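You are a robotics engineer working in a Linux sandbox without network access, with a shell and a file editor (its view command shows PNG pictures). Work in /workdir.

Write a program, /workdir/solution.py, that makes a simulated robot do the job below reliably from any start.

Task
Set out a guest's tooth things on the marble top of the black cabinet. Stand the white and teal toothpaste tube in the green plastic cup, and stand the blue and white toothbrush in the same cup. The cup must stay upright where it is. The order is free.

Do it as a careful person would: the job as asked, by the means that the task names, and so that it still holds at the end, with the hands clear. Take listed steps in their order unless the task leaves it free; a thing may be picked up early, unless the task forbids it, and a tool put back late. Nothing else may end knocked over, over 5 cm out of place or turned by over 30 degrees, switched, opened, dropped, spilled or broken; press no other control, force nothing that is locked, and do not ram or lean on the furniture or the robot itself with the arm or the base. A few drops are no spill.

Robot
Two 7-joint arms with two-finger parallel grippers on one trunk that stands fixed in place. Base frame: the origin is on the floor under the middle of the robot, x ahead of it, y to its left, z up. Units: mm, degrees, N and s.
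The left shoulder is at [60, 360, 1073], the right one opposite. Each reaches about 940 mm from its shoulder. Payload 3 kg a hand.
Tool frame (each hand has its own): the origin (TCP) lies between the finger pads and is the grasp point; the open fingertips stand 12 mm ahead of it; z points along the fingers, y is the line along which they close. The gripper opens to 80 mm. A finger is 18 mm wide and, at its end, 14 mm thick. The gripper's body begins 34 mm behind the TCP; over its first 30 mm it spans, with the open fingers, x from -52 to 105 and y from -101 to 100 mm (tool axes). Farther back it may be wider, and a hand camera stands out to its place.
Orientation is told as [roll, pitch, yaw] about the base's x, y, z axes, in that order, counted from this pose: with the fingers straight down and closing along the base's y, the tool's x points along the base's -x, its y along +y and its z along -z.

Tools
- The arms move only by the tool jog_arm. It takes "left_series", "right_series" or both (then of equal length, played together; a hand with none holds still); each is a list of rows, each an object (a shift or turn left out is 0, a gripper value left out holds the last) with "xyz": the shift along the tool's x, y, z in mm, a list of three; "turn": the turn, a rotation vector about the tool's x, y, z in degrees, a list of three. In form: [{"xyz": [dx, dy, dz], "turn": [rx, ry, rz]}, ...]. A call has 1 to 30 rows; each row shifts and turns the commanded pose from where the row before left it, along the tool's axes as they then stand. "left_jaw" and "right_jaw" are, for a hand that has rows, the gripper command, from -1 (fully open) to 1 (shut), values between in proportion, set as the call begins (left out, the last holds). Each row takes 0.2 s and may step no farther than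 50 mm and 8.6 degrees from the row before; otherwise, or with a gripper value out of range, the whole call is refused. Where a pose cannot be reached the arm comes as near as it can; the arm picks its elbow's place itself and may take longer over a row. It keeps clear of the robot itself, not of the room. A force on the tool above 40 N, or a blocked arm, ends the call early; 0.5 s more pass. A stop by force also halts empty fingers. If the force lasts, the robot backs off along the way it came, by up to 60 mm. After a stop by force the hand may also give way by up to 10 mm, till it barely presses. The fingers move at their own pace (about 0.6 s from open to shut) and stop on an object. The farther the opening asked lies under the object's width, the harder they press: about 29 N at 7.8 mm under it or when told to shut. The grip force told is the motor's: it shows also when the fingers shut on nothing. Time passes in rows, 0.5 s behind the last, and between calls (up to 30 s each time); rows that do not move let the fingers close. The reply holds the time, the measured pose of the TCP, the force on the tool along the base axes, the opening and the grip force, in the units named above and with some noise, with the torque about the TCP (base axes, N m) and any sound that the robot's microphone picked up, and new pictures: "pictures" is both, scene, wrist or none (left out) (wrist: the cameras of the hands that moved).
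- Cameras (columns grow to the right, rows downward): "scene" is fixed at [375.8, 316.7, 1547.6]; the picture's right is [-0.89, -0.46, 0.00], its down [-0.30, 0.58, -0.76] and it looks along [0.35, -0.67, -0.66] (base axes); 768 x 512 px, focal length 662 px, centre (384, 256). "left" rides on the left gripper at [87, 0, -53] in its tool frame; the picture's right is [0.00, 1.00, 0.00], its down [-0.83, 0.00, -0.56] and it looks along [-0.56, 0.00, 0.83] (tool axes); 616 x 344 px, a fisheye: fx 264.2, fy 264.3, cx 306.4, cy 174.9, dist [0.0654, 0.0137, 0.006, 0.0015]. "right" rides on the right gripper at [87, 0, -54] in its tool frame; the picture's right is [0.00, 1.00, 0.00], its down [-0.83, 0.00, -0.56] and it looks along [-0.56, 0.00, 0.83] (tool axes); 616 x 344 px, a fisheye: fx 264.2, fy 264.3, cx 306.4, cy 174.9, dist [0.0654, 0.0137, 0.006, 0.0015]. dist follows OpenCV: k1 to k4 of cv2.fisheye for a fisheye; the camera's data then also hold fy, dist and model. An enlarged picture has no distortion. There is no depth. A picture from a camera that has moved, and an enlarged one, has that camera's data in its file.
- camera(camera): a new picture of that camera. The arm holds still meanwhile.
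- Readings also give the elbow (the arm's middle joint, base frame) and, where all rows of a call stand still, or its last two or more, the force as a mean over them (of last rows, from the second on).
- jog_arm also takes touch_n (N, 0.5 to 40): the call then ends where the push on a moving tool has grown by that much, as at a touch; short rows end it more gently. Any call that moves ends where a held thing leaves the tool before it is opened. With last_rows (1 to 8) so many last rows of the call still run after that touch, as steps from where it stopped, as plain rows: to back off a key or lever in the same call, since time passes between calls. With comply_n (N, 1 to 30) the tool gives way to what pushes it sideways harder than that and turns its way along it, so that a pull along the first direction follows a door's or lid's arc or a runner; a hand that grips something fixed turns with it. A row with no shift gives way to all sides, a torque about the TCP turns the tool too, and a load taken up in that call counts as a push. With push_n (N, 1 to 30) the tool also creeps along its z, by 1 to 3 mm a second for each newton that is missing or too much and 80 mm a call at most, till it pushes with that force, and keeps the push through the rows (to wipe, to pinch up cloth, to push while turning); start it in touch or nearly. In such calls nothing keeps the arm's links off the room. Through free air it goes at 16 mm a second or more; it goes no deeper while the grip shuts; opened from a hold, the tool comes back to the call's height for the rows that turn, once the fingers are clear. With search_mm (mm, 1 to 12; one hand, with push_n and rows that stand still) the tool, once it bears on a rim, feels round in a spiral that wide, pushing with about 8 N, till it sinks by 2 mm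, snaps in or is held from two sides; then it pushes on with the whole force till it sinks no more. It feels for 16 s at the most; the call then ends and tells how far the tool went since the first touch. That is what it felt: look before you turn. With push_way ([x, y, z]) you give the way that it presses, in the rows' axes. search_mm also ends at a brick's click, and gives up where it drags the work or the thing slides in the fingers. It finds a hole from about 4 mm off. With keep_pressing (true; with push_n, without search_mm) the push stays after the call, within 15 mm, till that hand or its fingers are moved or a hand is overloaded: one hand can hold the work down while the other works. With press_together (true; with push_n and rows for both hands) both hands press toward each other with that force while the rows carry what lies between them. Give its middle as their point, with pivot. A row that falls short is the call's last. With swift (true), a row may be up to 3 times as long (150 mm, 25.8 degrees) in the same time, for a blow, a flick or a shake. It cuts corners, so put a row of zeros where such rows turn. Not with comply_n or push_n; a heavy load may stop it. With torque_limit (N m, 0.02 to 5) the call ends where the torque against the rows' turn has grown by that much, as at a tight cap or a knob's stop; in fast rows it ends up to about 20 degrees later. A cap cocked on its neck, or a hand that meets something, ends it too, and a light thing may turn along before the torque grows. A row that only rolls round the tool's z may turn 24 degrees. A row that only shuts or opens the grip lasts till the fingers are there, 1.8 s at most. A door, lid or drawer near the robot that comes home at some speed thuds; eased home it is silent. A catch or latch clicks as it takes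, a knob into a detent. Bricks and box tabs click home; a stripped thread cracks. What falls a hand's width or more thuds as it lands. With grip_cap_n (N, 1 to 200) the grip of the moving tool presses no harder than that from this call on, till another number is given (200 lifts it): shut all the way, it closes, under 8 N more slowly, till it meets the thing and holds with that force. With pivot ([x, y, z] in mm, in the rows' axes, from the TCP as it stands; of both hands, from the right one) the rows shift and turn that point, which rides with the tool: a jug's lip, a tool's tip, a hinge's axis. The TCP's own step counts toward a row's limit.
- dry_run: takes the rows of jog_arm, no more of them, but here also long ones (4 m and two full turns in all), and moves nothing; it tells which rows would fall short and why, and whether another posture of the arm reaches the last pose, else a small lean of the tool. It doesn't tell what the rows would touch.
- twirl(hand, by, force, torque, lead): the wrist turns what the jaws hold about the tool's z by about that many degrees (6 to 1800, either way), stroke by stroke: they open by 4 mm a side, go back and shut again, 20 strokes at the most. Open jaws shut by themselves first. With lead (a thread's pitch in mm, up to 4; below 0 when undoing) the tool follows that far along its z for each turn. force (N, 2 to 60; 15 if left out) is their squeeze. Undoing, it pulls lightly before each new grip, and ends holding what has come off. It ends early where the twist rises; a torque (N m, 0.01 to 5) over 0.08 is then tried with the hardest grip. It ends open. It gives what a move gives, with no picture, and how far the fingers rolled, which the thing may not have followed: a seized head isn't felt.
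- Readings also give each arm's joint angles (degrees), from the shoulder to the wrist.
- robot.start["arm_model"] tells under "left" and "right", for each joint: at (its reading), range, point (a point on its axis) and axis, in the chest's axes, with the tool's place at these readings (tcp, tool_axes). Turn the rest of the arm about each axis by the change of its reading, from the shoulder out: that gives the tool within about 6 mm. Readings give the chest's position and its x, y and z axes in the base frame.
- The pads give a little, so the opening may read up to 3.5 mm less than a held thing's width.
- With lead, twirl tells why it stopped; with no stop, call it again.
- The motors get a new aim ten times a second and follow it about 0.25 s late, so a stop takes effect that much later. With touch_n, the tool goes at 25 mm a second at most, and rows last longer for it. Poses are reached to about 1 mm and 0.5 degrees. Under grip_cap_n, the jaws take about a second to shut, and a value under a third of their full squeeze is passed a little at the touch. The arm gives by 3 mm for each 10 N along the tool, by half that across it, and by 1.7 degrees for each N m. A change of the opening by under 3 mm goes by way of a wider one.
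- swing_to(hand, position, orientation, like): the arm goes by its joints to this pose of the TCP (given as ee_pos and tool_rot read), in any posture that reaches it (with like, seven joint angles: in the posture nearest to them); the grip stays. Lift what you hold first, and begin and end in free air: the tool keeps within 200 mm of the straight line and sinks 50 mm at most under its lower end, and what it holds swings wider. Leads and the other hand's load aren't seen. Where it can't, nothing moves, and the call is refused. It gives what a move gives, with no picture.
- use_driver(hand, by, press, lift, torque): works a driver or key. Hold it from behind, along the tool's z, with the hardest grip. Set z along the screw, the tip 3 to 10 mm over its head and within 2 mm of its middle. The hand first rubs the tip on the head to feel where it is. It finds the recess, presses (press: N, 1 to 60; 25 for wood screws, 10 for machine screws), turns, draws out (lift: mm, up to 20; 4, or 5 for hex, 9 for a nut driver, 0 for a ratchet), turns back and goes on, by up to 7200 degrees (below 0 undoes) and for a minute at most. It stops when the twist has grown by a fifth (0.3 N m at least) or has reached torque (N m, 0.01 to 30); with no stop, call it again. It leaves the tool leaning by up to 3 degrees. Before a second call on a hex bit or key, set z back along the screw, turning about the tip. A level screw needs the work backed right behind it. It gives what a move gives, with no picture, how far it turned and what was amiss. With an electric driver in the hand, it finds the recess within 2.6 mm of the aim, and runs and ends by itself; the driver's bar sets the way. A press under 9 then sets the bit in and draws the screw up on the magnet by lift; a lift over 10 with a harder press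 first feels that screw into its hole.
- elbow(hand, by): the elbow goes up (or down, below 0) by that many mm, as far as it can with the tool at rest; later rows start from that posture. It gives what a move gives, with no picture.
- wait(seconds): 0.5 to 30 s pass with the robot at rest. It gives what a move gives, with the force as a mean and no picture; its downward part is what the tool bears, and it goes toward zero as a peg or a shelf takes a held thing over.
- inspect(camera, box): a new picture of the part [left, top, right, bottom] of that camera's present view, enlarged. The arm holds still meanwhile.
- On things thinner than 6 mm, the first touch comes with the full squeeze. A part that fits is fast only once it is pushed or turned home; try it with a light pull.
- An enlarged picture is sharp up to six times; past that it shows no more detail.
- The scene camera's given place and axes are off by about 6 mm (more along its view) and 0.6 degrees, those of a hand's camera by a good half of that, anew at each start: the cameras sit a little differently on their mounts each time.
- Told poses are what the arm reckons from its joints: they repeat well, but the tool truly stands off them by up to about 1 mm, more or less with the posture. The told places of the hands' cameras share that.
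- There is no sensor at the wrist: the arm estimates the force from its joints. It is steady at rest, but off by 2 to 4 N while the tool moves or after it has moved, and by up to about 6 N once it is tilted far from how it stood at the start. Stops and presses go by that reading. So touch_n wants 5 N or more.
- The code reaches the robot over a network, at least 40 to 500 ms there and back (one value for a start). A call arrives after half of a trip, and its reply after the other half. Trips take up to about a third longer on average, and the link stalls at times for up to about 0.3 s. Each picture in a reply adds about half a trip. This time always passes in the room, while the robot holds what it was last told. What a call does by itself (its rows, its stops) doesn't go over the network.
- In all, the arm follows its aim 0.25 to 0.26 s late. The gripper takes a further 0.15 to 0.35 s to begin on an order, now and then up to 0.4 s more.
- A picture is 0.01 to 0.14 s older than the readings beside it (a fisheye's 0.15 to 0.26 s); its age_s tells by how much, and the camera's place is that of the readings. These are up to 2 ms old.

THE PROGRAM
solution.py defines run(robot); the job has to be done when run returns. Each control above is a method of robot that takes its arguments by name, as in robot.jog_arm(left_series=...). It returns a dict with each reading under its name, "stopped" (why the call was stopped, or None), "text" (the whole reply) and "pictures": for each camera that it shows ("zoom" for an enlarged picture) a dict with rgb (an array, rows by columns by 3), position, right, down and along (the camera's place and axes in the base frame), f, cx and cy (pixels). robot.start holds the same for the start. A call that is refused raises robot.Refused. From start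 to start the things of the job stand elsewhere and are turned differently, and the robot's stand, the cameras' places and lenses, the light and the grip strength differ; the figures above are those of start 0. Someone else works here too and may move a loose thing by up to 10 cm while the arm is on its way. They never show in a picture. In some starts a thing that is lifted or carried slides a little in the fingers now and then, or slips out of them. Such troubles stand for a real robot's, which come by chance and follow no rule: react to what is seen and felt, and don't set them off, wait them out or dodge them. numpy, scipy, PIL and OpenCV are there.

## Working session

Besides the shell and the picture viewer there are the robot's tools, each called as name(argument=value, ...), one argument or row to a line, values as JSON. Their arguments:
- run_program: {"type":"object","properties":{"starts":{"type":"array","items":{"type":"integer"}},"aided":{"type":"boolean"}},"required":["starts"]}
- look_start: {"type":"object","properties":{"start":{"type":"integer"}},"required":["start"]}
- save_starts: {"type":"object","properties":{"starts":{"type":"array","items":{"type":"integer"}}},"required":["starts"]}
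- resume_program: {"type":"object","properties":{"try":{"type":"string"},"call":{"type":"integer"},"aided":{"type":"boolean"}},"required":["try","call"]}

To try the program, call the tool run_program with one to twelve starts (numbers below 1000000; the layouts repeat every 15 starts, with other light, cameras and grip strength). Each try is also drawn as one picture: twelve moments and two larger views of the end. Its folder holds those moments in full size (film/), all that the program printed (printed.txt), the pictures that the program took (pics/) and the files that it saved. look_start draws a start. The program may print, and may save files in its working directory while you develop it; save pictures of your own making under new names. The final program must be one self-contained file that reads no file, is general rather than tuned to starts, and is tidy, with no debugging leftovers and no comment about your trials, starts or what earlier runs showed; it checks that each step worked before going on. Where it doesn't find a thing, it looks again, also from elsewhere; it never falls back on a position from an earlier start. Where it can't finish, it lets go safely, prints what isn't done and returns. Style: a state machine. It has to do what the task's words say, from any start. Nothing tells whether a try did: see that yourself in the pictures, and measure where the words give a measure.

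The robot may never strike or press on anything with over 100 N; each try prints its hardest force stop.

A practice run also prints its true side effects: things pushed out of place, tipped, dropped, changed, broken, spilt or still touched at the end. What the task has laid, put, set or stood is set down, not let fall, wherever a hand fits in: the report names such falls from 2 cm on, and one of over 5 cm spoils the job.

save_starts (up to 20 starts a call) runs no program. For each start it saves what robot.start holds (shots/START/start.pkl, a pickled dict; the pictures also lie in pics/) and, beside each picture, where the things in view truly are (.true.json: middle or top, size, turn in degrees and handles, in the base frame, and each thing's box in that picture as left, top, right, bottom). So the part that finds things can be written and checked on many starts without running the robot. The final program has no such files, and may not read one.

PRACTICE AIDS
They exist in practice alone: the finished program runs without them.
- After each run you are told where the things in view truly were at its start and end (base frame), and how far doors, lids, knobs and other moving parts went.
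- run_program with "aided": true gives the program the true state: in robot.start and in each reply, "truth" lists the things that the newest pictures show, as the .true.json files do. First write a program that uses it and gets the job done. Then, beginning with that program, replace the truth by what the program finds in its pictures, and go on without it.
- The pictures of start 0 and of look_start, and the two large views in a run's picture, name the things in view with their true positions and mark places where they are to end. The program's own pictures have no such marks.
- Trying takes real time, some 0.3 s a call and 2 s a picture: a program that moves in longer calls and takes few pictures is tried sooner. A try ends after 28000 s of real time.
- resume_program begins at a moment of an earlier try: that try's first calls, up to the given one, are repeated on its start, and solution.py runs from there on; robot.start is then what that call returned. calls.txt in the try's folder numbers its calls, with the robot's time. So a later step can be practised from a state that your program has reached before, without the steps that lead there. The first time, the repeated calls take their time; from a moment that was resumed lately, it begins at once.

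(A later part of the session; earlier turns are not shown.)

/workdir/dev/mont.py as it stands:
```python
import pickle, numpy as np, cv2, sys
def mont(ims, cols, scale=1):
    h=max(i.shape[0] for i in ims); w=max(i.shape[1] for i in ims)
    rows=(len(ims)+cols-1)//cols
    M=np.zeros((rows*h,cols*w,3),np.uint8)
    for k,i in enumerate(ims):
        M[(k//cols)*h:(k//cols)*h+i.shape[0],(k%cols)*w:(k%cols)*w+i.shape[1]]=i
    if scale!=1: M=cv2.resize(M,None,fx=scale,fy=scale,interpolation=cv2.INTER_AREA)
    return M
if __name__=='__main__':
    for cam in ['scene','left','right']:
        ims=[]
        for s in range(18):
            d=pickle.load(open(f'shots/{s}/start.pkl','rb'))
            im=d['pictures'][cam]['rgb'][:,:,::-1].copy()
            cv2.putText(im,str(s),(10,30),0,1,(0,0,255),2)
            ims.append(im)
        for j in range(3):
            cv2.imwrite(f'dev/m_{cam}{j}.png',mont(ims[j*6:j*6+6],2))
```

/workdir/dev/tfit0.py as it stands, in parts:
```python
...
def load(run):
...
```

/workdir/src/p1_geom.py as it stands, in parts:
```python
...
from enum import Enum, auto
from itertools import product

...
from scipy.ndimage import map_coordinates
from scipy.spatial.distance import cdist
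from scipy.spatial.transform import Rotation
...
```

```bash
cd /workdir; cat dev/tdet.py; cat dev/base.py; cat dev/m.py; cat dev/lay.py; cat solution.py
```

```text
import sys,glob,time; sys.path.insert(0,'dev')
from lay import *
from base import rpy
for p in ('p1_geom','p2_vision'): exec(open(f'src/{p}.py').read())
EDGE=[520,520,570,520,570,520,470,470,520,570,470,520,470,520,570]
WALL=[690,790,740,690,740,740,690,740,690,690,690,740,690,690,740]
S=sorted(int(x.split('/')[1]) for x in glob.glob('shots/*')); res=[];W=[];Ed=[];det={}
for s in S:
    d=start(s); T=truth(s); room=Room(edge=EDGE[s%15],wall=WALL[s%15])
    for h in HANDS:
        v=View(d['pictures'][h]['rgb'],Camera.of(d['pictures'][h])); e=mount_error(v,frame(rpy(*d[h+'_tool_rot']),d[h+'_ee_pos']),80.1)
        v.camera.pose=shifted(v.camera.pose,v.camera.pose[:3,:3]@e)
        if v.camera.place[0]<room.edge-90:
            Ed.append(round((find_edge(v,860) or 0)-room.edge))
            if h=='left': W.append(round((find_wall(v) or 0)-room.wall))
        c=T['beaker']['top']; P=frame(np.eye(3),[c[0],c[1],860]); uv=v.camera.project(CUP.outline(P))
        if not v.camera.covers(uv).all() or uv[:,1].max()>240: continue
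        Q,q=fit(CUP,P,[v],room,LEVEL*8); dd=(Q-P)[:3,3]; u=unit((P[:3,3]-v.camera.place)*[1,1,0]); res.append([dd@u,dd@np.cross(UP,u),q])
    if s<130:
      v=View(d['pictures']['scene']['rgb'],Camera.of(d['pictures']['scene']))
      for th,n in((CUP,'beaker'),(TUBE,'toothpaste tube'),(BRUSH,'toothbrush')):
        P=identify(th,[v],room); c=T[n].get('centre',T[n].get('top'))
        det.setdefault(n,[]).append('-' if P is None else f"{np.linalg.norm(th.middle(P)[:2]-c[:2]):.0f}"+('F' if th is BRUSH and P[:3,2]@heading(np.array(T[n]['yaw']*DEG))<.9 else ''))
res=np.array(res); print(len(res),res.mean(0).round(2),res.std(0).round(2),res[:,2].min()); print('wall',W); print('edge',Ed)
for n in det: print(n,*det[n])
import numpy as np, pickle, os, time
from scipy.spatial.transform import Rotation as Rot
DOWN=np.diag([-1.,1,-1])
def rpy(r,p,y): return Rot.from_euler('xyz',[r,p,y],degrees=True).as_matrix()@DOWN
def to_rpy(R): return Rot.from_matrix(R@DOWN).as_euler('xyz',degrees=True)
def project(pic,P):
    P=np.atleast_2d(P)-pic['position']
    x,y,z=P@pic['right'],P@pic['down'],P@pic['along']
    if pic.get('model')=='fisheye':
        r=np.hypot(x,y)+1e-9; t=np.arctan2(r,z); k=pic['dist']
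        td=t*(1+k[0]*t**2+k[1]*t**4+k[2]*t**6+k[3]*t**8)
        return np.c_[pic['cx']+pic['f']*td*x/r,pic['cy']+pic['fy']*td*y/r]
    return np.c_[pic['cx']+pic['f']*x/z,pic['cy']+pic['f']*y/z]
class B:
    def __init__(s,robot):
        s.r=robot; s.last=dict(robot.start); s.log=[('start',robot.start)]
    def up(s,tag,rep):
        s.last.update(rep); s.log.append((tag,rep)); return rep
    def pose(s,h): return np.array(s.last[h+'_ee_pos']),rpy(*s.last[h+'_tool_rot'])
    def rows(s,h,p,R,step=40,ang=8):
        p0,R0=s.pose(h); p=np.array(p,float)
        w=Rot.from_matrix(R0.T@R).as_rotvec()
        n=max(1,int(np.ceil(max(np.linalg.norm(p-p0)/step,np.degrees(np.linalg.norm(w))/ang))))
        return [dict(xyz=((R0@Rot.from_rotvec(w*i/n).as_matrix()).T@(p-p0)/n).tolist(),turn=np.degrees(w/n).tolist()) for i in range(n)]
    def move(s,h,p,R,step=40,ang=8,jaw=None,**k):
        rows=s.rows(h,p,R,step,ang)
        if jaw is not None: k[h+'_jaw']=jaw
        for i in range(0,len(rows),30):
            rep=s.up('move',s.r.jog_arm(**{h+'_series':rows[i:i+30]},**k))
            if rep['stopped']: break
        print('move',h,np.round(p,1),np.round(to_rpy(R),1),'->',rep[h+'_ee_pos'],rep[h+'_tool_rot'],'q',rep[h+'_joint angles'],'F',rep[h+'_wrist_force'],'o',rep[h+'_opening'],rep[h+'_grasp_force'],'t',rep['clock'],rep['stopped'])
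        return rep
    def jaw(s,h,v,**k):
        rep=s.up('jaw',s.r.jog_arm(**{h+'_series':[{}],h+'_jaw':v},**k))
        print('jaw',h,v,rep[h+'_opening'],rep[h+'_grasp_force'],rep[h+'_wrist_force'],rep['clock'],rep['stopped'])
        return rep
    def cam(s,c): return s.up('cam',s.r.camera(camera=c))['pictures'][c]
    def zoom(s,c,box): return s.up('zoom',s.r.inspect(camera=c,box=[int(b) for b in box]))['pictures']['zoom']
    def zoomat(s,c,pic,P,pad=10):
        uv=project(pic,np.array(P,float)); H,W=pic['rgb'].shape[:2]
        return s.zoom(c,[max(0,uv[:,0].min()-pad),max(0,uv[:,1].min()-pad),min(W,uv[:,0].max()+pad),min(H,uv[:,1].max()+pad)])
    def truth(s,n):
        for tag,rep in s.log[::-1]:
            T=rep.get('truth') or []
            if isinstance(T,dict): T=T['things']
            for t in T:
                if t['name']==n: return t
    def save(s): pickle.dump(s.log,open('log.pkl','wb'))
def boxpts(c,h):
    return np.array([[c[0]+a*h[0],c[1]+b*h[1],c[2]+d*h[2]] for a in(-1,1) for b in(-1,1) for d in(-1,1)])
def ori(yaw,tilt):  # tilt>0: fingers lean toward the yaw direction
    return rpy(0,-tilt,yaw)
def unit(a): return np.array([np.cos(np.radians(a)),np.sin(np.radians(a)),0])
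import sys,cv2,glob
sys.path.insert(0,'/workdir/dev')
from mont import mont
# usage: m.py run cols size idx...
run=glob.glob(f'/workdir/runs/{sys.argv[1]}*')[0]; cols=int(sys.argv[2]); size=int(sys.argv[3])
ims=[]
for a in sys.argv[4:]:
    for f in sorted(glob.glob(f'{run}/pics/{int(a):03d}_*.png') if a.isdigit() else glob.glob(f'{run}/{a}')):
        im=cv2.imread(f); s=size/max(im.shape[:2]); im=cv2.resize(im,None,fx=s,fy=s,interpolation=cv2.INTER_AREA)
        cv2.putText(im,f.split('/')[-1][:-4],(4,14),0,.5,(0,0,255),1); ims.append(im)
cv2.imwrite('/workdir/dev/v.png',mont(ims,cols))
import json,pickle,numpy as np
def truth(s):
    T={}
    for c in ['scene','left','right']:
        for t in json.load(open(f'/workdir/shots/{s}/pics/000_{c}.true.json'))['things']: T.setdefault(t['name'],t)
    return T
def start(s): return pickle.load(open(f'/workdir/shots/{s}/start.pkl','rb'))
import numpy as np, pickle, os, time
from scipy.spatial.transform import Rotation as Rot
DOWN=np.diag([-1.,1,-1])
def rpy(r,p,y): return Rot.from_euler('xyz',[r,p,y],degrees=True).as_matrix()@DOWN
def to_rpy(R): return Rot.from_matrix(R@DOWN).as_euler('xyz',degrees=True)
def project(pic,P):
    P=np.atleast_2d(P)-pic['position']
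    x,y,z=P@pic['right'],P@pic['down'],P@pic['along']
    if pic.get('model')=='fisheye':
        r=np.hypot(x,y)+1e-9; t=np.arctan2(r,z); k=pic['dist']
        td=t*(1+k[0]*t**2+k[1]*t**4+k[2]*t**6+k[3]*t**8)
        return np.c_[pic['cx']+pic['f']*td*x/r,pic['cy']+pic['fy']*td*y/r]
    return np.c_[pic['cx']+pic['f']*x/z,pic['cy']+pic['f']*y/z]
class B:
    def __init__(s,robot):
        s.r=robot; s.last=dict(robot.start); s.log=[('start',robot.start)]
    def up(s,tag,rep):
        s.last.update(rep); s.log.append((tag,rep)); return rep
    def pose(s,h): return np.array(s.last[h+'_ee_pos']),rpy(*s.last[h+'_tool_rot'])
    def rows(s,h,p,R,step=40,ang=8):
        p0,R0=s.pose(h); p=np.array(p,float)
        w=Rot.from_matrix(R0.T@R).as_rotvec()
        n=max(1,int(np.ceil(max(np.linalg.norm(p-p0)/step,np.degrees(np.linalg.norm(w))/ang))))
        return [dict(xyz=((R0@Rot.from_rotvec(w*i/n).as_matrix()).T@(p-p0)/n).tolist(),turn=np.degrees(w/n).tolist()) for i in range(n)]
    def move(s,h,p,R,step=40,ang=8,jaw=None,**k):
        rows=s.rows(h,p,R,step,ang)
        if jaw is not None: k[h+'_jaw']=jaw
        for i in range(0,len(rows),30):
            rep=s.up('move',s.r.jog_arm(**{h+'_series':rows[i:i+30]},**k))
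            if rep['stopped']: break
        print('move',h,np.round(p,1),np.round(to_rpy(R),1),'->',rep[h+'_ee_pos'],rep[h+'_tool_rot'],'q',rep[h+'_joint angles'],'F',rep[h+'_wrist_force'],'o',rep[h+'_opening'],rep[h+'_grasp_force'],'t',rep['clock'],rep['stopped'])
        return rep
    def jaw(s,h,v,**k):
        rep=s.up('jaw',s.r.jog_arm(**{h+'_series':[{}],h+'_jaw':v},**k))
        print('jaw',h,v,rep[h+'_opening'],rep[h+'_grasp_force'],rep[h+'_wrist_force'],rep['clock'],rep['stopped'])
        return rep
    def cam(s,c): return s.up('cam',s.r.camera(camera=c))['pictures'][c]
    def zoom(s,c,box): return s.up('zoom',s.r.inspect(camera=c,box=[int(b) for b in box]))['pictures']['zoom']
    def zoomat(s,c,pic,P,pad=10):
        uv=project(pic,np.array(P,float)); H,W=pic['rgb'].shape[:2]
        return s.zoom(c,[max(0,uv[:,0].min()-pad),max(0,uv[:,1].min()-pad),min(W,uv[:,0].max()+pad),min(H,uv[:,1].max()+pad)])
    def truth(s,n):
        for tag,rep in s.log[::-1]:
            T=rep.get('truth') or []
            if isinstance(T,dict): T=T['things']
            for t in T:
                if t['name']==n: return t
    def save(s): pickle.dump(s.log,open('log.pkl','wb'))
def boxpts(c,h):
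    return np.array([[c[0]+a*h[0],c[1]+b*h[1],c[2]+d*h[2]] for a in(-1,1) for b in(-1,1) for d in(-1,1)])
def ori(yaw,tilt):  # tilt>0: fingers lean toward the yaw direction
    return rpy(0,-tilt,yaw)
def unit(a): return np.array([np.cos(np.radians(a)),np.sin(np.radians(a)),0])
def run(robot):
    b=B(robot)
    import builtins
    Z=np.array([0,0,1.])
    N={'t':'toothpaste tube','b':'toothbrush','c':'plastic cup'}
    def tr(tag,h,n):
        t=b.truth(N[n]); p,R=b.pose(h); print('@',tag,n,t['centre'],t['yaw'],t['tilt'],'rel',np.round(R.T@(t['centre']-p)),'o',b.last[h+'_opening'],b.last[h+'_grasp_force'],'cup',b.truth(N['c'])['centre'],b.last['clock'],b.last['stopped'],[l for l in b.last['text'].split('\n') if 'sound' in l or 'heard' in l])
    try:
        tube=b.truth(N['t'])
        T=np.array(tube['centre']); T[2]=1000; y=tube['yaw']
        b.move('right',T+Z*70,ori(y,0),jaw=0); tr('hover','right','t')
        tube=b.truth(N['t']); T=np.array(tube['centre']); T[2]=1000; y=tube['yaw']
        b.move('right',T+Z*70,ori(y,0),jaw=0)
        b.move('right',T,ori(y,0),step=15); tr('down','right','t')
        b.jaw('right',1); tr('grip','right','t')
        b.move('right',T+Z*125,ori(y,0),step=20); tr('lift','right','t')
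        az=-90
        C=np.array(b.truth(N['c'])['centre']); C[2]=860
        P=C+unit(az)*7+Z*(140+4)
        b.move('right',P+Z*120,ori(0,0)); tr('carry','right','t')
        C=np.array(b.truth(N['c'])['centre']); C[2]=860
        P=C+unit(az)*7+Z*(140+4)
        b.move('right',P+Z*120,ori(0,0)); tr('carry','right','t')
        if b.last['right_opening']>2:
            b.move('right',P+Z*10,ori(0,0),step=5,touch_n=6); tr('lower','right','t')
            rep=b.move('right',P-Z*5,ori(0,0),step=1,touch_n=5); tr('touch','right','t')
        b.jaw('right',0.2)
        b.move('right',P+Z*80,ori(0,0),step=20); tr('done','right','t')
        b.move('right',[450,-350,1150],ori(0,0))
        for k in range(2):
            br=b.truth(N['b'])
            y=br['yaw']; G=np.array(br['centre'])+unit(y)*35; G[2]=864.5
            R=ori(y,0); tcp=G-R[:,2]*8
            b.move('left',tcp+Z*(150-80*k),R,jaw=0.2); tr('hover','left','b')
        b.move('left',tcp+Z*8,R,step=25); tr('down','left','b')
        b.move('left',tcp-Z*6,R,step=1,touch_n=5)
        rep=b.up('m',robot.jog_arm(left_series=[dict(xyz=(R.T@Z*.5).tolist())])); print(b.last['left_ee_pos'],b.last['left_wrist_force'])
        b.jaw('left',1); tr('grip','left','b')
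        b.move('left',tcp+Z*120,R,step=20); tr('lift','left','b')
        C=np.array(b.truth(N['c'])['centre']); C[2]=860
        R2=ori(az,90); P=C-unit(az)*19+Z*(4+130)-R2[:,2]*8
        S=P+Z*115-unit(az)*70
        b.move('left',(tcp+Z*120)*.3+S*.7,ori(az,10)); tr('turn','left','b')
        b.move('left',S,R2); tr('tilt','left','b')
        b.move('left',P+Z*115,R2,step=20); tr('over','left','b')
        if b.last['left_opening']>2:
            b.move('left',P+Z*10,R2,step=5,touch_n=6); tr('lower','left','b')
            b.move('left',P-Z*4,R2,step=1,touch_n=5); tr('touch','left','b')
            b.jaw('left',0.4)
            b.move('left',P-R2[:,2]*70,R2,step=10); tr('done','left','b')
    finally:
        b.save()
        print(' '*3000)
```

```bash
cd /workdir && python3 - <<'E'
import re
p='src/p1_geom.py'; s=open(p).read()
s=s.replace("from itertools import product","from itertools import islice, product")
s=s.replace("from scipy.spatial.distance import cdist","from scipy.spatial import ConvexHull\nfrom scipy.spatial.distance import cdist")
open(p,'w').write(s)
E
time python3 dev/tdet.py; cat dev/tplan.py; cat dev/tplan2.py; ls runs
```

```text
50 [ 1.51 -0.3   0.97] [1.66 1.4  0.03] 0.8446701467091051
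wall [14, 12, 28, 22, 14, 6, 14, 28, 20, 14, 12, 12, 6, 12, 14, 28, 12, 6, 6, 14, 20, 20, 14, 14]
edge [-8, 7, 1, -1, 1, 2, -2, -11, 2, -22, -3, -17, -8, 1, -7, 2, -17, 2, 4, 1, -4, -11, 4, 2, -1, 1, -1, -2, -3, -14, 4, -13, 4, 2, -20, 2, -5, 2, 4, -22, -6, 4, 2, 4, -14, -7, -10, 4, -8, 1, -1, 5]
beaker 9 30 11 11 32 4 10 8 4 9 4 8 6 7 8 12 9 4 9 15 7 14 13 5 3 13 17 5 - 18
toothpaste tube 12 20 8 - - - 10 - 3 10 3 5 116 - 5 7 13 3 - - 7 - 12 4 4 11 23 - 30 -
toothbrush 6 41 8 6 35 5 8 8 3 10 6 21 8 9 9 14 5 7 18 11 8 10 2 5 5 16 12 4 23 23
import sys,time; sys.path.insert(0,'dev')
from lay import *
exec(open('src/p1_geom.py').read()); exec(open('src/p3_plan.py').read())
EDGE=[520,520,570,520,570,520,470,470,520,570,470,520,470,520,570]
WALL=[690,790,740,690,740,740,690,740,690,690,690,740,690,690,740]
def standing(x,y,yaw): return frame(turn(yaw*UP),[x,y,860])
def lying(th,x,y,yaw):
    z=heading(np.array(yaw)); 
    if th is TUBE: z=unit(z-0.135*UP)
    xx=unit(np.cross(UP,z)); R=np.c_[xx,np.cross(z,xx),z]
    return frame(R,np.array([x,y,864.7 if th is BRUSH else 873.5])-z*th.length/2)
class Sim:
    def __init__(s,st,room):
        s.arms={h:Arm(st,h) for h in HANDS}; s.q={h:s.arms[h].at.copy() for h in HANDS}; s.w={h:waypoint(s.arms[h].tool) for h in HANDS}; s.room=room
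        for h in HANDS:
            r=s.routes(h,False).travel(frame(FINGERS_DOWN,[420,330*OUTWARD[h],1200])[None]).best(1); s.take(h,r)
    def routes(s,h,other=True,path=None):
        ko=(np.array([[0,0,-1e4]]),np.array([1.]))
        if other:
            q=s.q[OTHER[h]][None] if path is None else path
            _,c,r=s.arms[OTHER[h]].body(q,80); ko=(c[:,r>20].reshape(-1,3),np.tile(r[r>20],len(q)))
        return Routes(s.arms[h],s.room,ko,s.q[h][None,None],s.w[h][None,None],np.array([80.]),np.eye(4)[None],np.zeros(1))
    def take(s,h,r,i=-1): s.q[h]=r.joints[0,i]; s.w[h]=r.ways[0,i]
def show(r,idx): return ' '.join(f"[lean {np.degrees(np.hypot(*r.ways[0,i,3:5])):.0f} yaw {np.degrees(r.ways[0,i,5]):.0f}]" for i in idx)
def plan(sim,h,th,side):
    p=plan_pick(sim.routes(h,False),th)
    if not len(p): return None
    p=p.best(24); p=replace(p,opening=np.minimum(p.opening,80)-10)
    r=plan_place(p,th,side).best(1)
    return r if len(r) else None
if __name__=='__main__':
  for s in range(15):
    T=truth(s); st=start(s); room=Room(edge=EDGE[s],wall=WALL[s])
    t=T['toothpaste tube'];b=T['toothbrush'];c=T['beaker']['top']
    room.poses={CUP:standing(c[0],c[1],0),BRUSH:lying(BRUSH,*b['centre'][:2],b['yaw']*DEG)}
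    sim=Sim(st,room); t0=time.time()
    r=plan(sim,'left',BRUSH,np.array([0,1.,0]))
    z=r.pose()[0,:3,2]; side=-unit(z*[1,1,0]); out=f"{s} free: {r.cost[0]:.1f} az {np.degrees(np.arctan2(z[1],z[0])):.0f} radial {np.degrees(np.arctan2(c[1]-360,c[0]-60)):.0f} | "
    room.poses[TUBE]=standing(*t['centre'][:2],t['yaw']*DEG)
    r=plan(sim,'right',TUBE,side)
    if r is None: print(out,'NO TUBE'); continue
    out+=f"tube {r.cost[0]:.1f} o {r.opening[0]} {show(r,[4,10])} | "
    room.poses[TUBE]=(r.pose(10)@r.hold)[0]
    r=plan(sim,'left',BRUSH,side)
    out+='NO BRUSH' if r is None else f"brush {r.cost[0]:.1f} {show(r,[4,10])} q {np.degrees(r.joints[0,10]).round().astype(int)}"
    print(out,round(time.time()-t0,1))
import sys; sys.path.insert(0,'dev')
src=open('dev/tplan.py').read().split("if __name__")[0]; exec(src)
rng=np.random.default_rng(int(sys.argv[1])); res=[]
for k in range(int(sys.argv[2])):
    s=k%15; T=truth(s); st=start(s); room=Room(edge=EDGE[s],wall=WALL[s])
    t=T['toothpaste tube']['centre'];b=T['toothbrush']['centre'];c=T['beaker']['top']
    while True:
        j=lambda p,r: np.array(p[:2])+rng.uniform(-r,r,2)
        C=standing(*j(c,40),0); u=rng.uniform(0,.7)*(k%2)
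        Bp=lying(BRUSH,*j(np.array(b)*(1-u)+u*np.array(c),70),rng.uniform(-np.pi,np.pi))
        lie=k%2
        Tp=lying(TUBE,*j(t,110),rng.uniform(-np.pi,np.pi)) if lie else standing(*j(t,60),rng.uniform(-np.pi,np.pi))
        P={CUP:C,BRUSH:Bp,TUBE:Tp}; ok=True
        for a in P:
            o=a.outline(P[a]); ok&=o[:,0].min()>room.edge and o[:,0].max()<room.edge+350 and o[:,1].max()<room.wall-10
            for b_ in P:
                if b_ is not a and b_ is not CUP: ok&=(a.distance(P[a],carried(P[b_],b_.balls()[:,:3]))-b_.balls()[:,3]).min()>10
        if ok: break
    room.poses=dict(P); sim=Sim(st,room); side=np.array([0,1.,0]); out=''
    for th in THINGS:
        rs={h:plan(sim,h,th,side) for h in HANDS}; cs={h:(r.cost[0] if r else np.inf) for h,r in rs.items()}; h=min(cs,key=cs.get)
        res.append((th.name,lie,cs[h]))
        if cs[h]>9:
            print(k,th.name,'lie',lie,{a:round(b,1) for a,b in cs.items()},'cup',C[:2,3].round(),'thing',th.middle(P[th])[:2].round(),'dir',np.degrees(np.arctan2(P[th][1,2],P[th][0,2])).round(),'edge',room.edge,'wall',room.wall,flush=True)
        if th is TUBE: room.poses[TUBE]=(rs[h].pose(10)@rs[h].hold)[0] if rs[h] else shifted(C,[0,-7,4])
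for n,l in [('toothpaste tube',0),('toothpaste tube',1),('toothbrush',0),('toothbrush',1)]:
    v=np.array([r[2] for r in res if r[:2]==(n,l)]); print(n,l,np.round(np.median(v),1),np.isinf(v).sum(),len(v))
002_start3
003_start0
004_start6
005_start21
005_start36
005_start51
005_start66
005_start81
005_start96
real	0m43.363s
user	0m42.293s
sys	0m1.323s
```

View /workdir/start0/pics/000_scene.png

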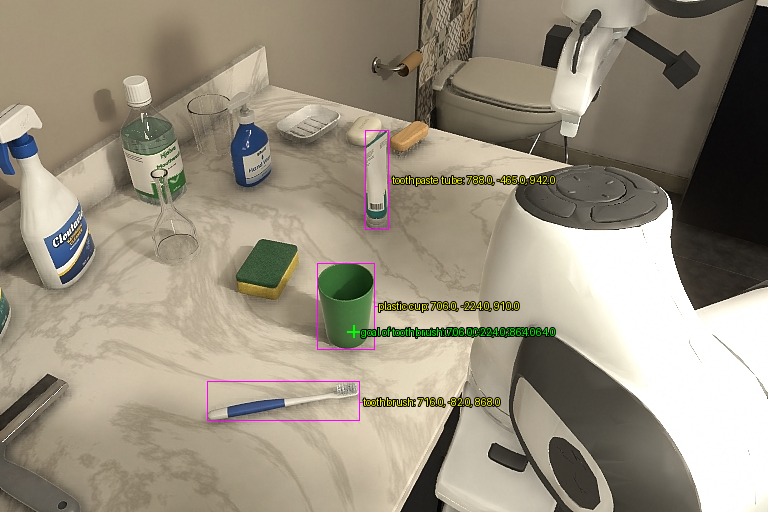

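```bash
cd /workdir && df -h . | tail -1; ls runs/004_start6 runs/004_start6/pics | head -40; head -20 runs/004_start6/calls.txt | cut -c1-200; python3 - <<'E'
import pickle
L=pickle.load(open('runs/004_start6/log.pkl','rb'))
for t,r in L[:6]:
    print(t,{k:(v if k not in('pictures','truth','arm_model','text') else '...') for k,v in r.items()})
T=L[1][1]['truth']; print([t for t in T if t['name'] in ('toothpaste tube','toothbrush','plastic cup','beaker')])
print({k:v for k,v in L[0][1]['pictures']['left'].items() if k!='rgb'})
E
grep '^@' runs/005_start36/printed.txt | cut -c1-220
```

```text
/dev/vda        252G  1.8G   80G   3% /
runs/004_start6:
calls.txt
film
film.png
log.pkl
pics
printed.txt
solution.py

runs/004_start6/pics:
000_left.json
000_left.png
000_right.json
000_right.png
000_scene.json
000_scene.png
003_right.json
003_right.png
005_zoom.json
005_zoom.png
011_right.json
011_right.png
012_zoom.json
012_zoom.png
013_left.json
013_left.png
015_zoom.json
015_zoom.png
022_left.json
022_left.png
023_zoom.json
023_zoom.png
027_left.json
027_left.png
028_zoom.json
028_zoom.png
035_right.json
035_right.png
036_zoom.json
036_zoom.png
1 2.2 s jog_arm
2 5.0 s jog_arm
3 5.3 s camera
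4 5.9 s inspect
5 8.0 s jog_arm
6 9.7 s jog_arm
7 12.0 s jog_arm
8 15.5 s jog_arm
9 15.9 s camera
10 16.5 s inspect
11 17.1 s camera
12 17.7 s inspect
13 23.2 s jog_arm
14 26.4 s jog_arm
15 27.7 s jog_arm
16 29.4 s jog_arm
17 29.8 s camera
18 30.3 s inspect
19 32.7 s jog_arm
20 36.2 s jog_arm
start {'stopped': None, 'text': '...', 'clock': 0.0, 'left_ee_pos': [582.9, 195.4, 1142.6], 'left_tool_rot': [0.0, 0.0, 0.0], 'left_wrist_force': [0.0, 0.0, 0.0], 'left_torque': [0.0, 0.0, 0.0], 'left_opening': 80.0, 'left_grasp_force': 0.2, 'left_joint angles': [12.7, -2.3, 4.7, 110.7, 0.2, 71.6, 17.3], 'left_elbow': [125.9, 338.0, 1392.1], 'right_ee_pos': [505.8, -214.6, 1098.7], 'right_tool_rot': [-0.1, 0.0, 0.0], 'right_wrist_force': [0.0, 0.0, 0.0], 'right_torque': [0.0, 0.0, 0.0], 'right_opening': 80.0, 'right_grasp_force': 0.1, 'right_joint angles': [9.7, -14.8, 7.9, 130.6, 2.2, 64.1, 16.3], 'right_elbow': [55.9, -349.1, 1399.0], 'chest position': [-0.0, -0.0, 1073.0], 'chest axes': [[1.0, -0.0002, 0.0], [0.0002, 1.0, 0.0], [0.0, 0.0, 1.0]], 'truth': '...', 'pictures': '...', 'arm_model': '...'}
move {'stopped': None, 'text': '...', 'clock': 2.2, 'left_ee_pos': [447.9, 99.6, 1119.3], 'left_tool_rot': [0.0, -25.2, -50.3], 'left_wrist_force': [3.9, 0.8, 0.0], 'left_torque': [-0.2, 0.43, -0.23], 'left_opening': 80.0, 'left_grasp_force': 0.2, 'left_joint angles': [28.8, -27.3, 3.6, 146.8, 15.3, 37.2, -28.3], 'left_elbow': [-5.1, 390.2, 1391.9], 'right_ee_pos': [506.0, -214.6, 1098.6], 'right_tool_rot': [-0.1, 0.0, 0.0], 'right_wrist_force': [1.7, 0.2, -0.1], 'right_torque': [0.01, 0.14, -0.01], 'right_opening': 80.0, 'right_grasp_force': 0.1, 'right_joint angles': [9.7, -14.8, 7.9, 130.6, 2.2, 64.1, 16.3], 'right_elbow': [55.9, -349.1, 1399.0], "left joints allow a turn about the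 tool's z of": [230.0, -180.0], 'chest position': [0.2, 0.1, 1073.0], 'chest axes': [[1.0, 0.0, -0.0002], [0.0, 1.0, -0.0001], [0.0002, 0.0001, 1.0]], 'truth': '...', 'pictures': '...'}
move {'stopped': None, 'text': '...', 'clock': 5.0, 'left_ee_pos': [448.1, 99.8, 1119.5], 'left_tool_rot': [-0.1, -25.1, -50.1], 'left_wrist_force': [1.1, 0.5, 0.0], 'left_torque': [-0.11, 0.11, -0.12], 'left_opening': 80.0, 'left_grasp_force': 0.1, 'left_joint angles': [28.7, -27.2, 3.5, 146.7, 15.3, 37.4, -28.2], 'left_elbow': [-5.1, 390.2, 1391.9], 'right_ee_pos': [545.9, -220.8, 1073.7], 'right_tool_rot': [0.0, 0.1, -70.3], 'right_wrist_force': [-0.3, 1.7, 0.2], 'right_torque': [-0.24, -0.03, -0.08], 'right_opening': 40.1, 'right_grasp_force': 0.0, 'right_joint angles': [2.7, -7.4, 12.9, 126.5, 2.0, 60.7, 84.8], 'right_elbow': [98.0, -339.9, 1397.0], "right joints allow a turn about the tool's z of": [30.0, -290.0], 'chest position': [0.1, -0.0, 1073.0], 'chest axes': [[1.0, 0.0, -0.0001], [0.0, 1.0, 0.0], [0.0001, 0.0, 1.0]], 'truth': '...', 'pictures': '...'}
cam {'stopped': None, 'text': '...', 'taken': '', 'truth': '...', 'pictures': '...'}
zoom {'stopped': None, 'text': '...', '2.90 times; it has an f, cx and cy of its own': '', 'truth': '...', 'pictures': '...'}
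move {'stopped': None, 'text': '...', 'clock': 8.0, 'left_ee_pos': [447.9, 99.8, 1119.6], 'left_tool_rot': [-0.1, -25.1, -50.1], 'left_wrist_force': [-0.2, 0.4, -0.3], 'left_torque': [-0.28, 0.02, -0.13], 'left_opening': 80.0, 'left_grasp_force': 0.0, 'left_joint angles': [28.7, -27.2, 3.5, 146.7, 15.3, 37.4, -28.2], 'left_elbow': [-5.1, 390.2, 1391.9], 'right_ee_pos': [546.6, -220.9, 1002.7], 'right_tool_rot': [0.0, 0.1, -69.6], 'right_wrist_force': [0.8, 0.4, 0.6], 'right_torque': [-0.13, 0.2, -0.06], 'right_opening': 40.1, 'right_grasp_force': 0.1, 'right_joint angles': [2.7, -2.3, 13.1, 132.0, 0.8, 50.2, 84.9], 'right_elbow': [127.1, -337.8, 1392.1], "right joints allow a turn about the tool's z of": [30.0, -290.0], 'chest position': [-0.1, -0.0, 1073.0], 'chest axes': [[1.0, 0.0, 0.0001], [0.0, 1.0, 0.0], [-0.0001, 0.0, 1.0]], 'truth': '...', 'pictures': '...'}
[{'name': 'toothpaste tube', 'centre': [546.0, -221.0, 942.0], 'size': [56.0, 36.0, 165.0], 'yaw': -70.0, 'tilt': 0, 'foot_top_z': [860.0, 1025.0]}, {'name': 'beaker', 'top': [596.0, -77.0, 864.0], 'size': [39.0, 39.0], 'yaw': -86.0}, {'name': 'toothbrush', 'centre': [677.0, 137.0, 868.0], 'size': [190.0, 15.0, 17.0], 'yaw': 45.0, 'tilt': 0, 'foot_top_z': [860.0, 877.0], 'handles': [[650.0, 110.0, 864.0]]}, {'name': 'plastic cup', 'centre': [596.0, -77.0, 910.0], 'size': [74.0, 72.0, 100.0], 'yaw': -86.0, 'tilt': 0, 'foot_top_z': [860.0, 960.0]}]
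{'position': array([ 496.7,  195.9, 1195.7]), 'right': array([1.3e-03, 1.0e+00, 7.0e-04]), 'down': array([ 0.8268, -0.0015,  0.5625]), 'along': array([ 5.625e-01, -1.000e-04, -8.268e-01]), 'f': 264.2, 'cx': 306.4, 'cy': 174.9, 'fy': 264.3, 'dist': array([0.0654, 0.0137, 0.006 , 0.0015]), 'model': 'fisheye', 'age_s': 0.192}
@ hover t [546.0, -221.0, 942.0] -70.0 0 rel [ -0.   1. 128.] o 40.1 0.0 cup [596.0, -77.0, 910.0] 2.4 None []
@ down t [546.0, -221.0, 942.0] -70.0 0 rel [ 0.  0. 58.] o 40.1 0.2 cup [596.0, -77.0, 910.0] 4.8 None []
@ grip t [546.0, -221.0, 942.0] -70.0 0 rel [ 0.  0. 58.] o 11.3 34.6 cup [596.0, -77.0, 910.0] 6.0 None []
@ lift t [545.0, -221.0, 1068.0] -70.0 0 rel [ 0. -0. 58.] o 11.3 33.7 cup [596.0, -77.0, 910.0] 8.0 None []
@ carry t [597.0, -84.0, 1067.0] 0.0 0 rel [-0. -0. 57.] o 11.3 34.1 cup [596.0, -77.0, 910.0] 10.4 None []
@ carry t [596.0, -84.0, 1066.0] 0.0 0 rel [ 0. -0. 57.] o 11.3 34.4 cup [596.0, -77.0, 910.0] 11.2 None []
@ lower t [596.0, -84.0, 956.0] 0.0 0 rel [ 0. -0. 58.] o 11.3 34.2 cup [596.0, -77.0, 910.0] 16.2 None []
@ touch t [597.0, -83.0, 947.0] 0.0 0 rel [-1.  0. 57.] o 11.3 34.2 cup [596.0, -77.0, 910.0] 19.7 stopped in row 15 (right hand): the force on the tool changed by as much as was asked; the commanded pose now lies on the
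@ done t [596.0, -83.0, 946.0] 0.0 0 rel [  0.   1. 138.] o 32.4 0.1 cup [596.0, -77.0, 910.0] 22.6 None []
@ hover b [677.0, 137.0, 868.0] 45.0 0 rel [ 34.  -1. 156.] o 31.7 0.0 cup [596.0, -77.0, 910.0] 26.6 None []
@ hover b [677.0, 137.0, 868.0] 45.0 0 rel [35.  1. 74.] o 31.7 0.1 cup [596.0, -77.0, 910.0] 27.9 None []
@ down b [728.0, 151.0, 868.0] 46.0 2 rel [-11. -26.  13.] o 31.7 0.0 cup [596.0, -77.0, 910.0] 29.1 None []
@ grip b [727.0, 151.0, 868.0] 46.0 0 rel [-10. -25.  13.] o 0.0 26.0 cup [596.0, -77.0, 910.0] 33.0 None []
@ lift b [727.0, 151.0, 868.0] 46.0 0 rel [-10. -26. 124.] o 0.0 26.9 cup [596.0, -77.0, 910.0] 34.8 None []
@ turn b [727.0, 151.0, 868.0] 46.0 0 rel [123.  98. 188.] o 0.0 26.7 cup [596.0, -77.0, 910.0] 38.8 None []
@ tilt b [727.0, 151.0, 868.0] 46.0 0 rel [ 241.  132. -133.] o 0.0 26.2 cup [596.0, -77.0, 910.0] 41.6 None []
@ over b [727.0, 151.0, 868.0] 46.0 0 rel [ 241.  131. -200.] o 0.0 26.3 cup [596.0, -77.0, 910.0] 43.0 None []
```

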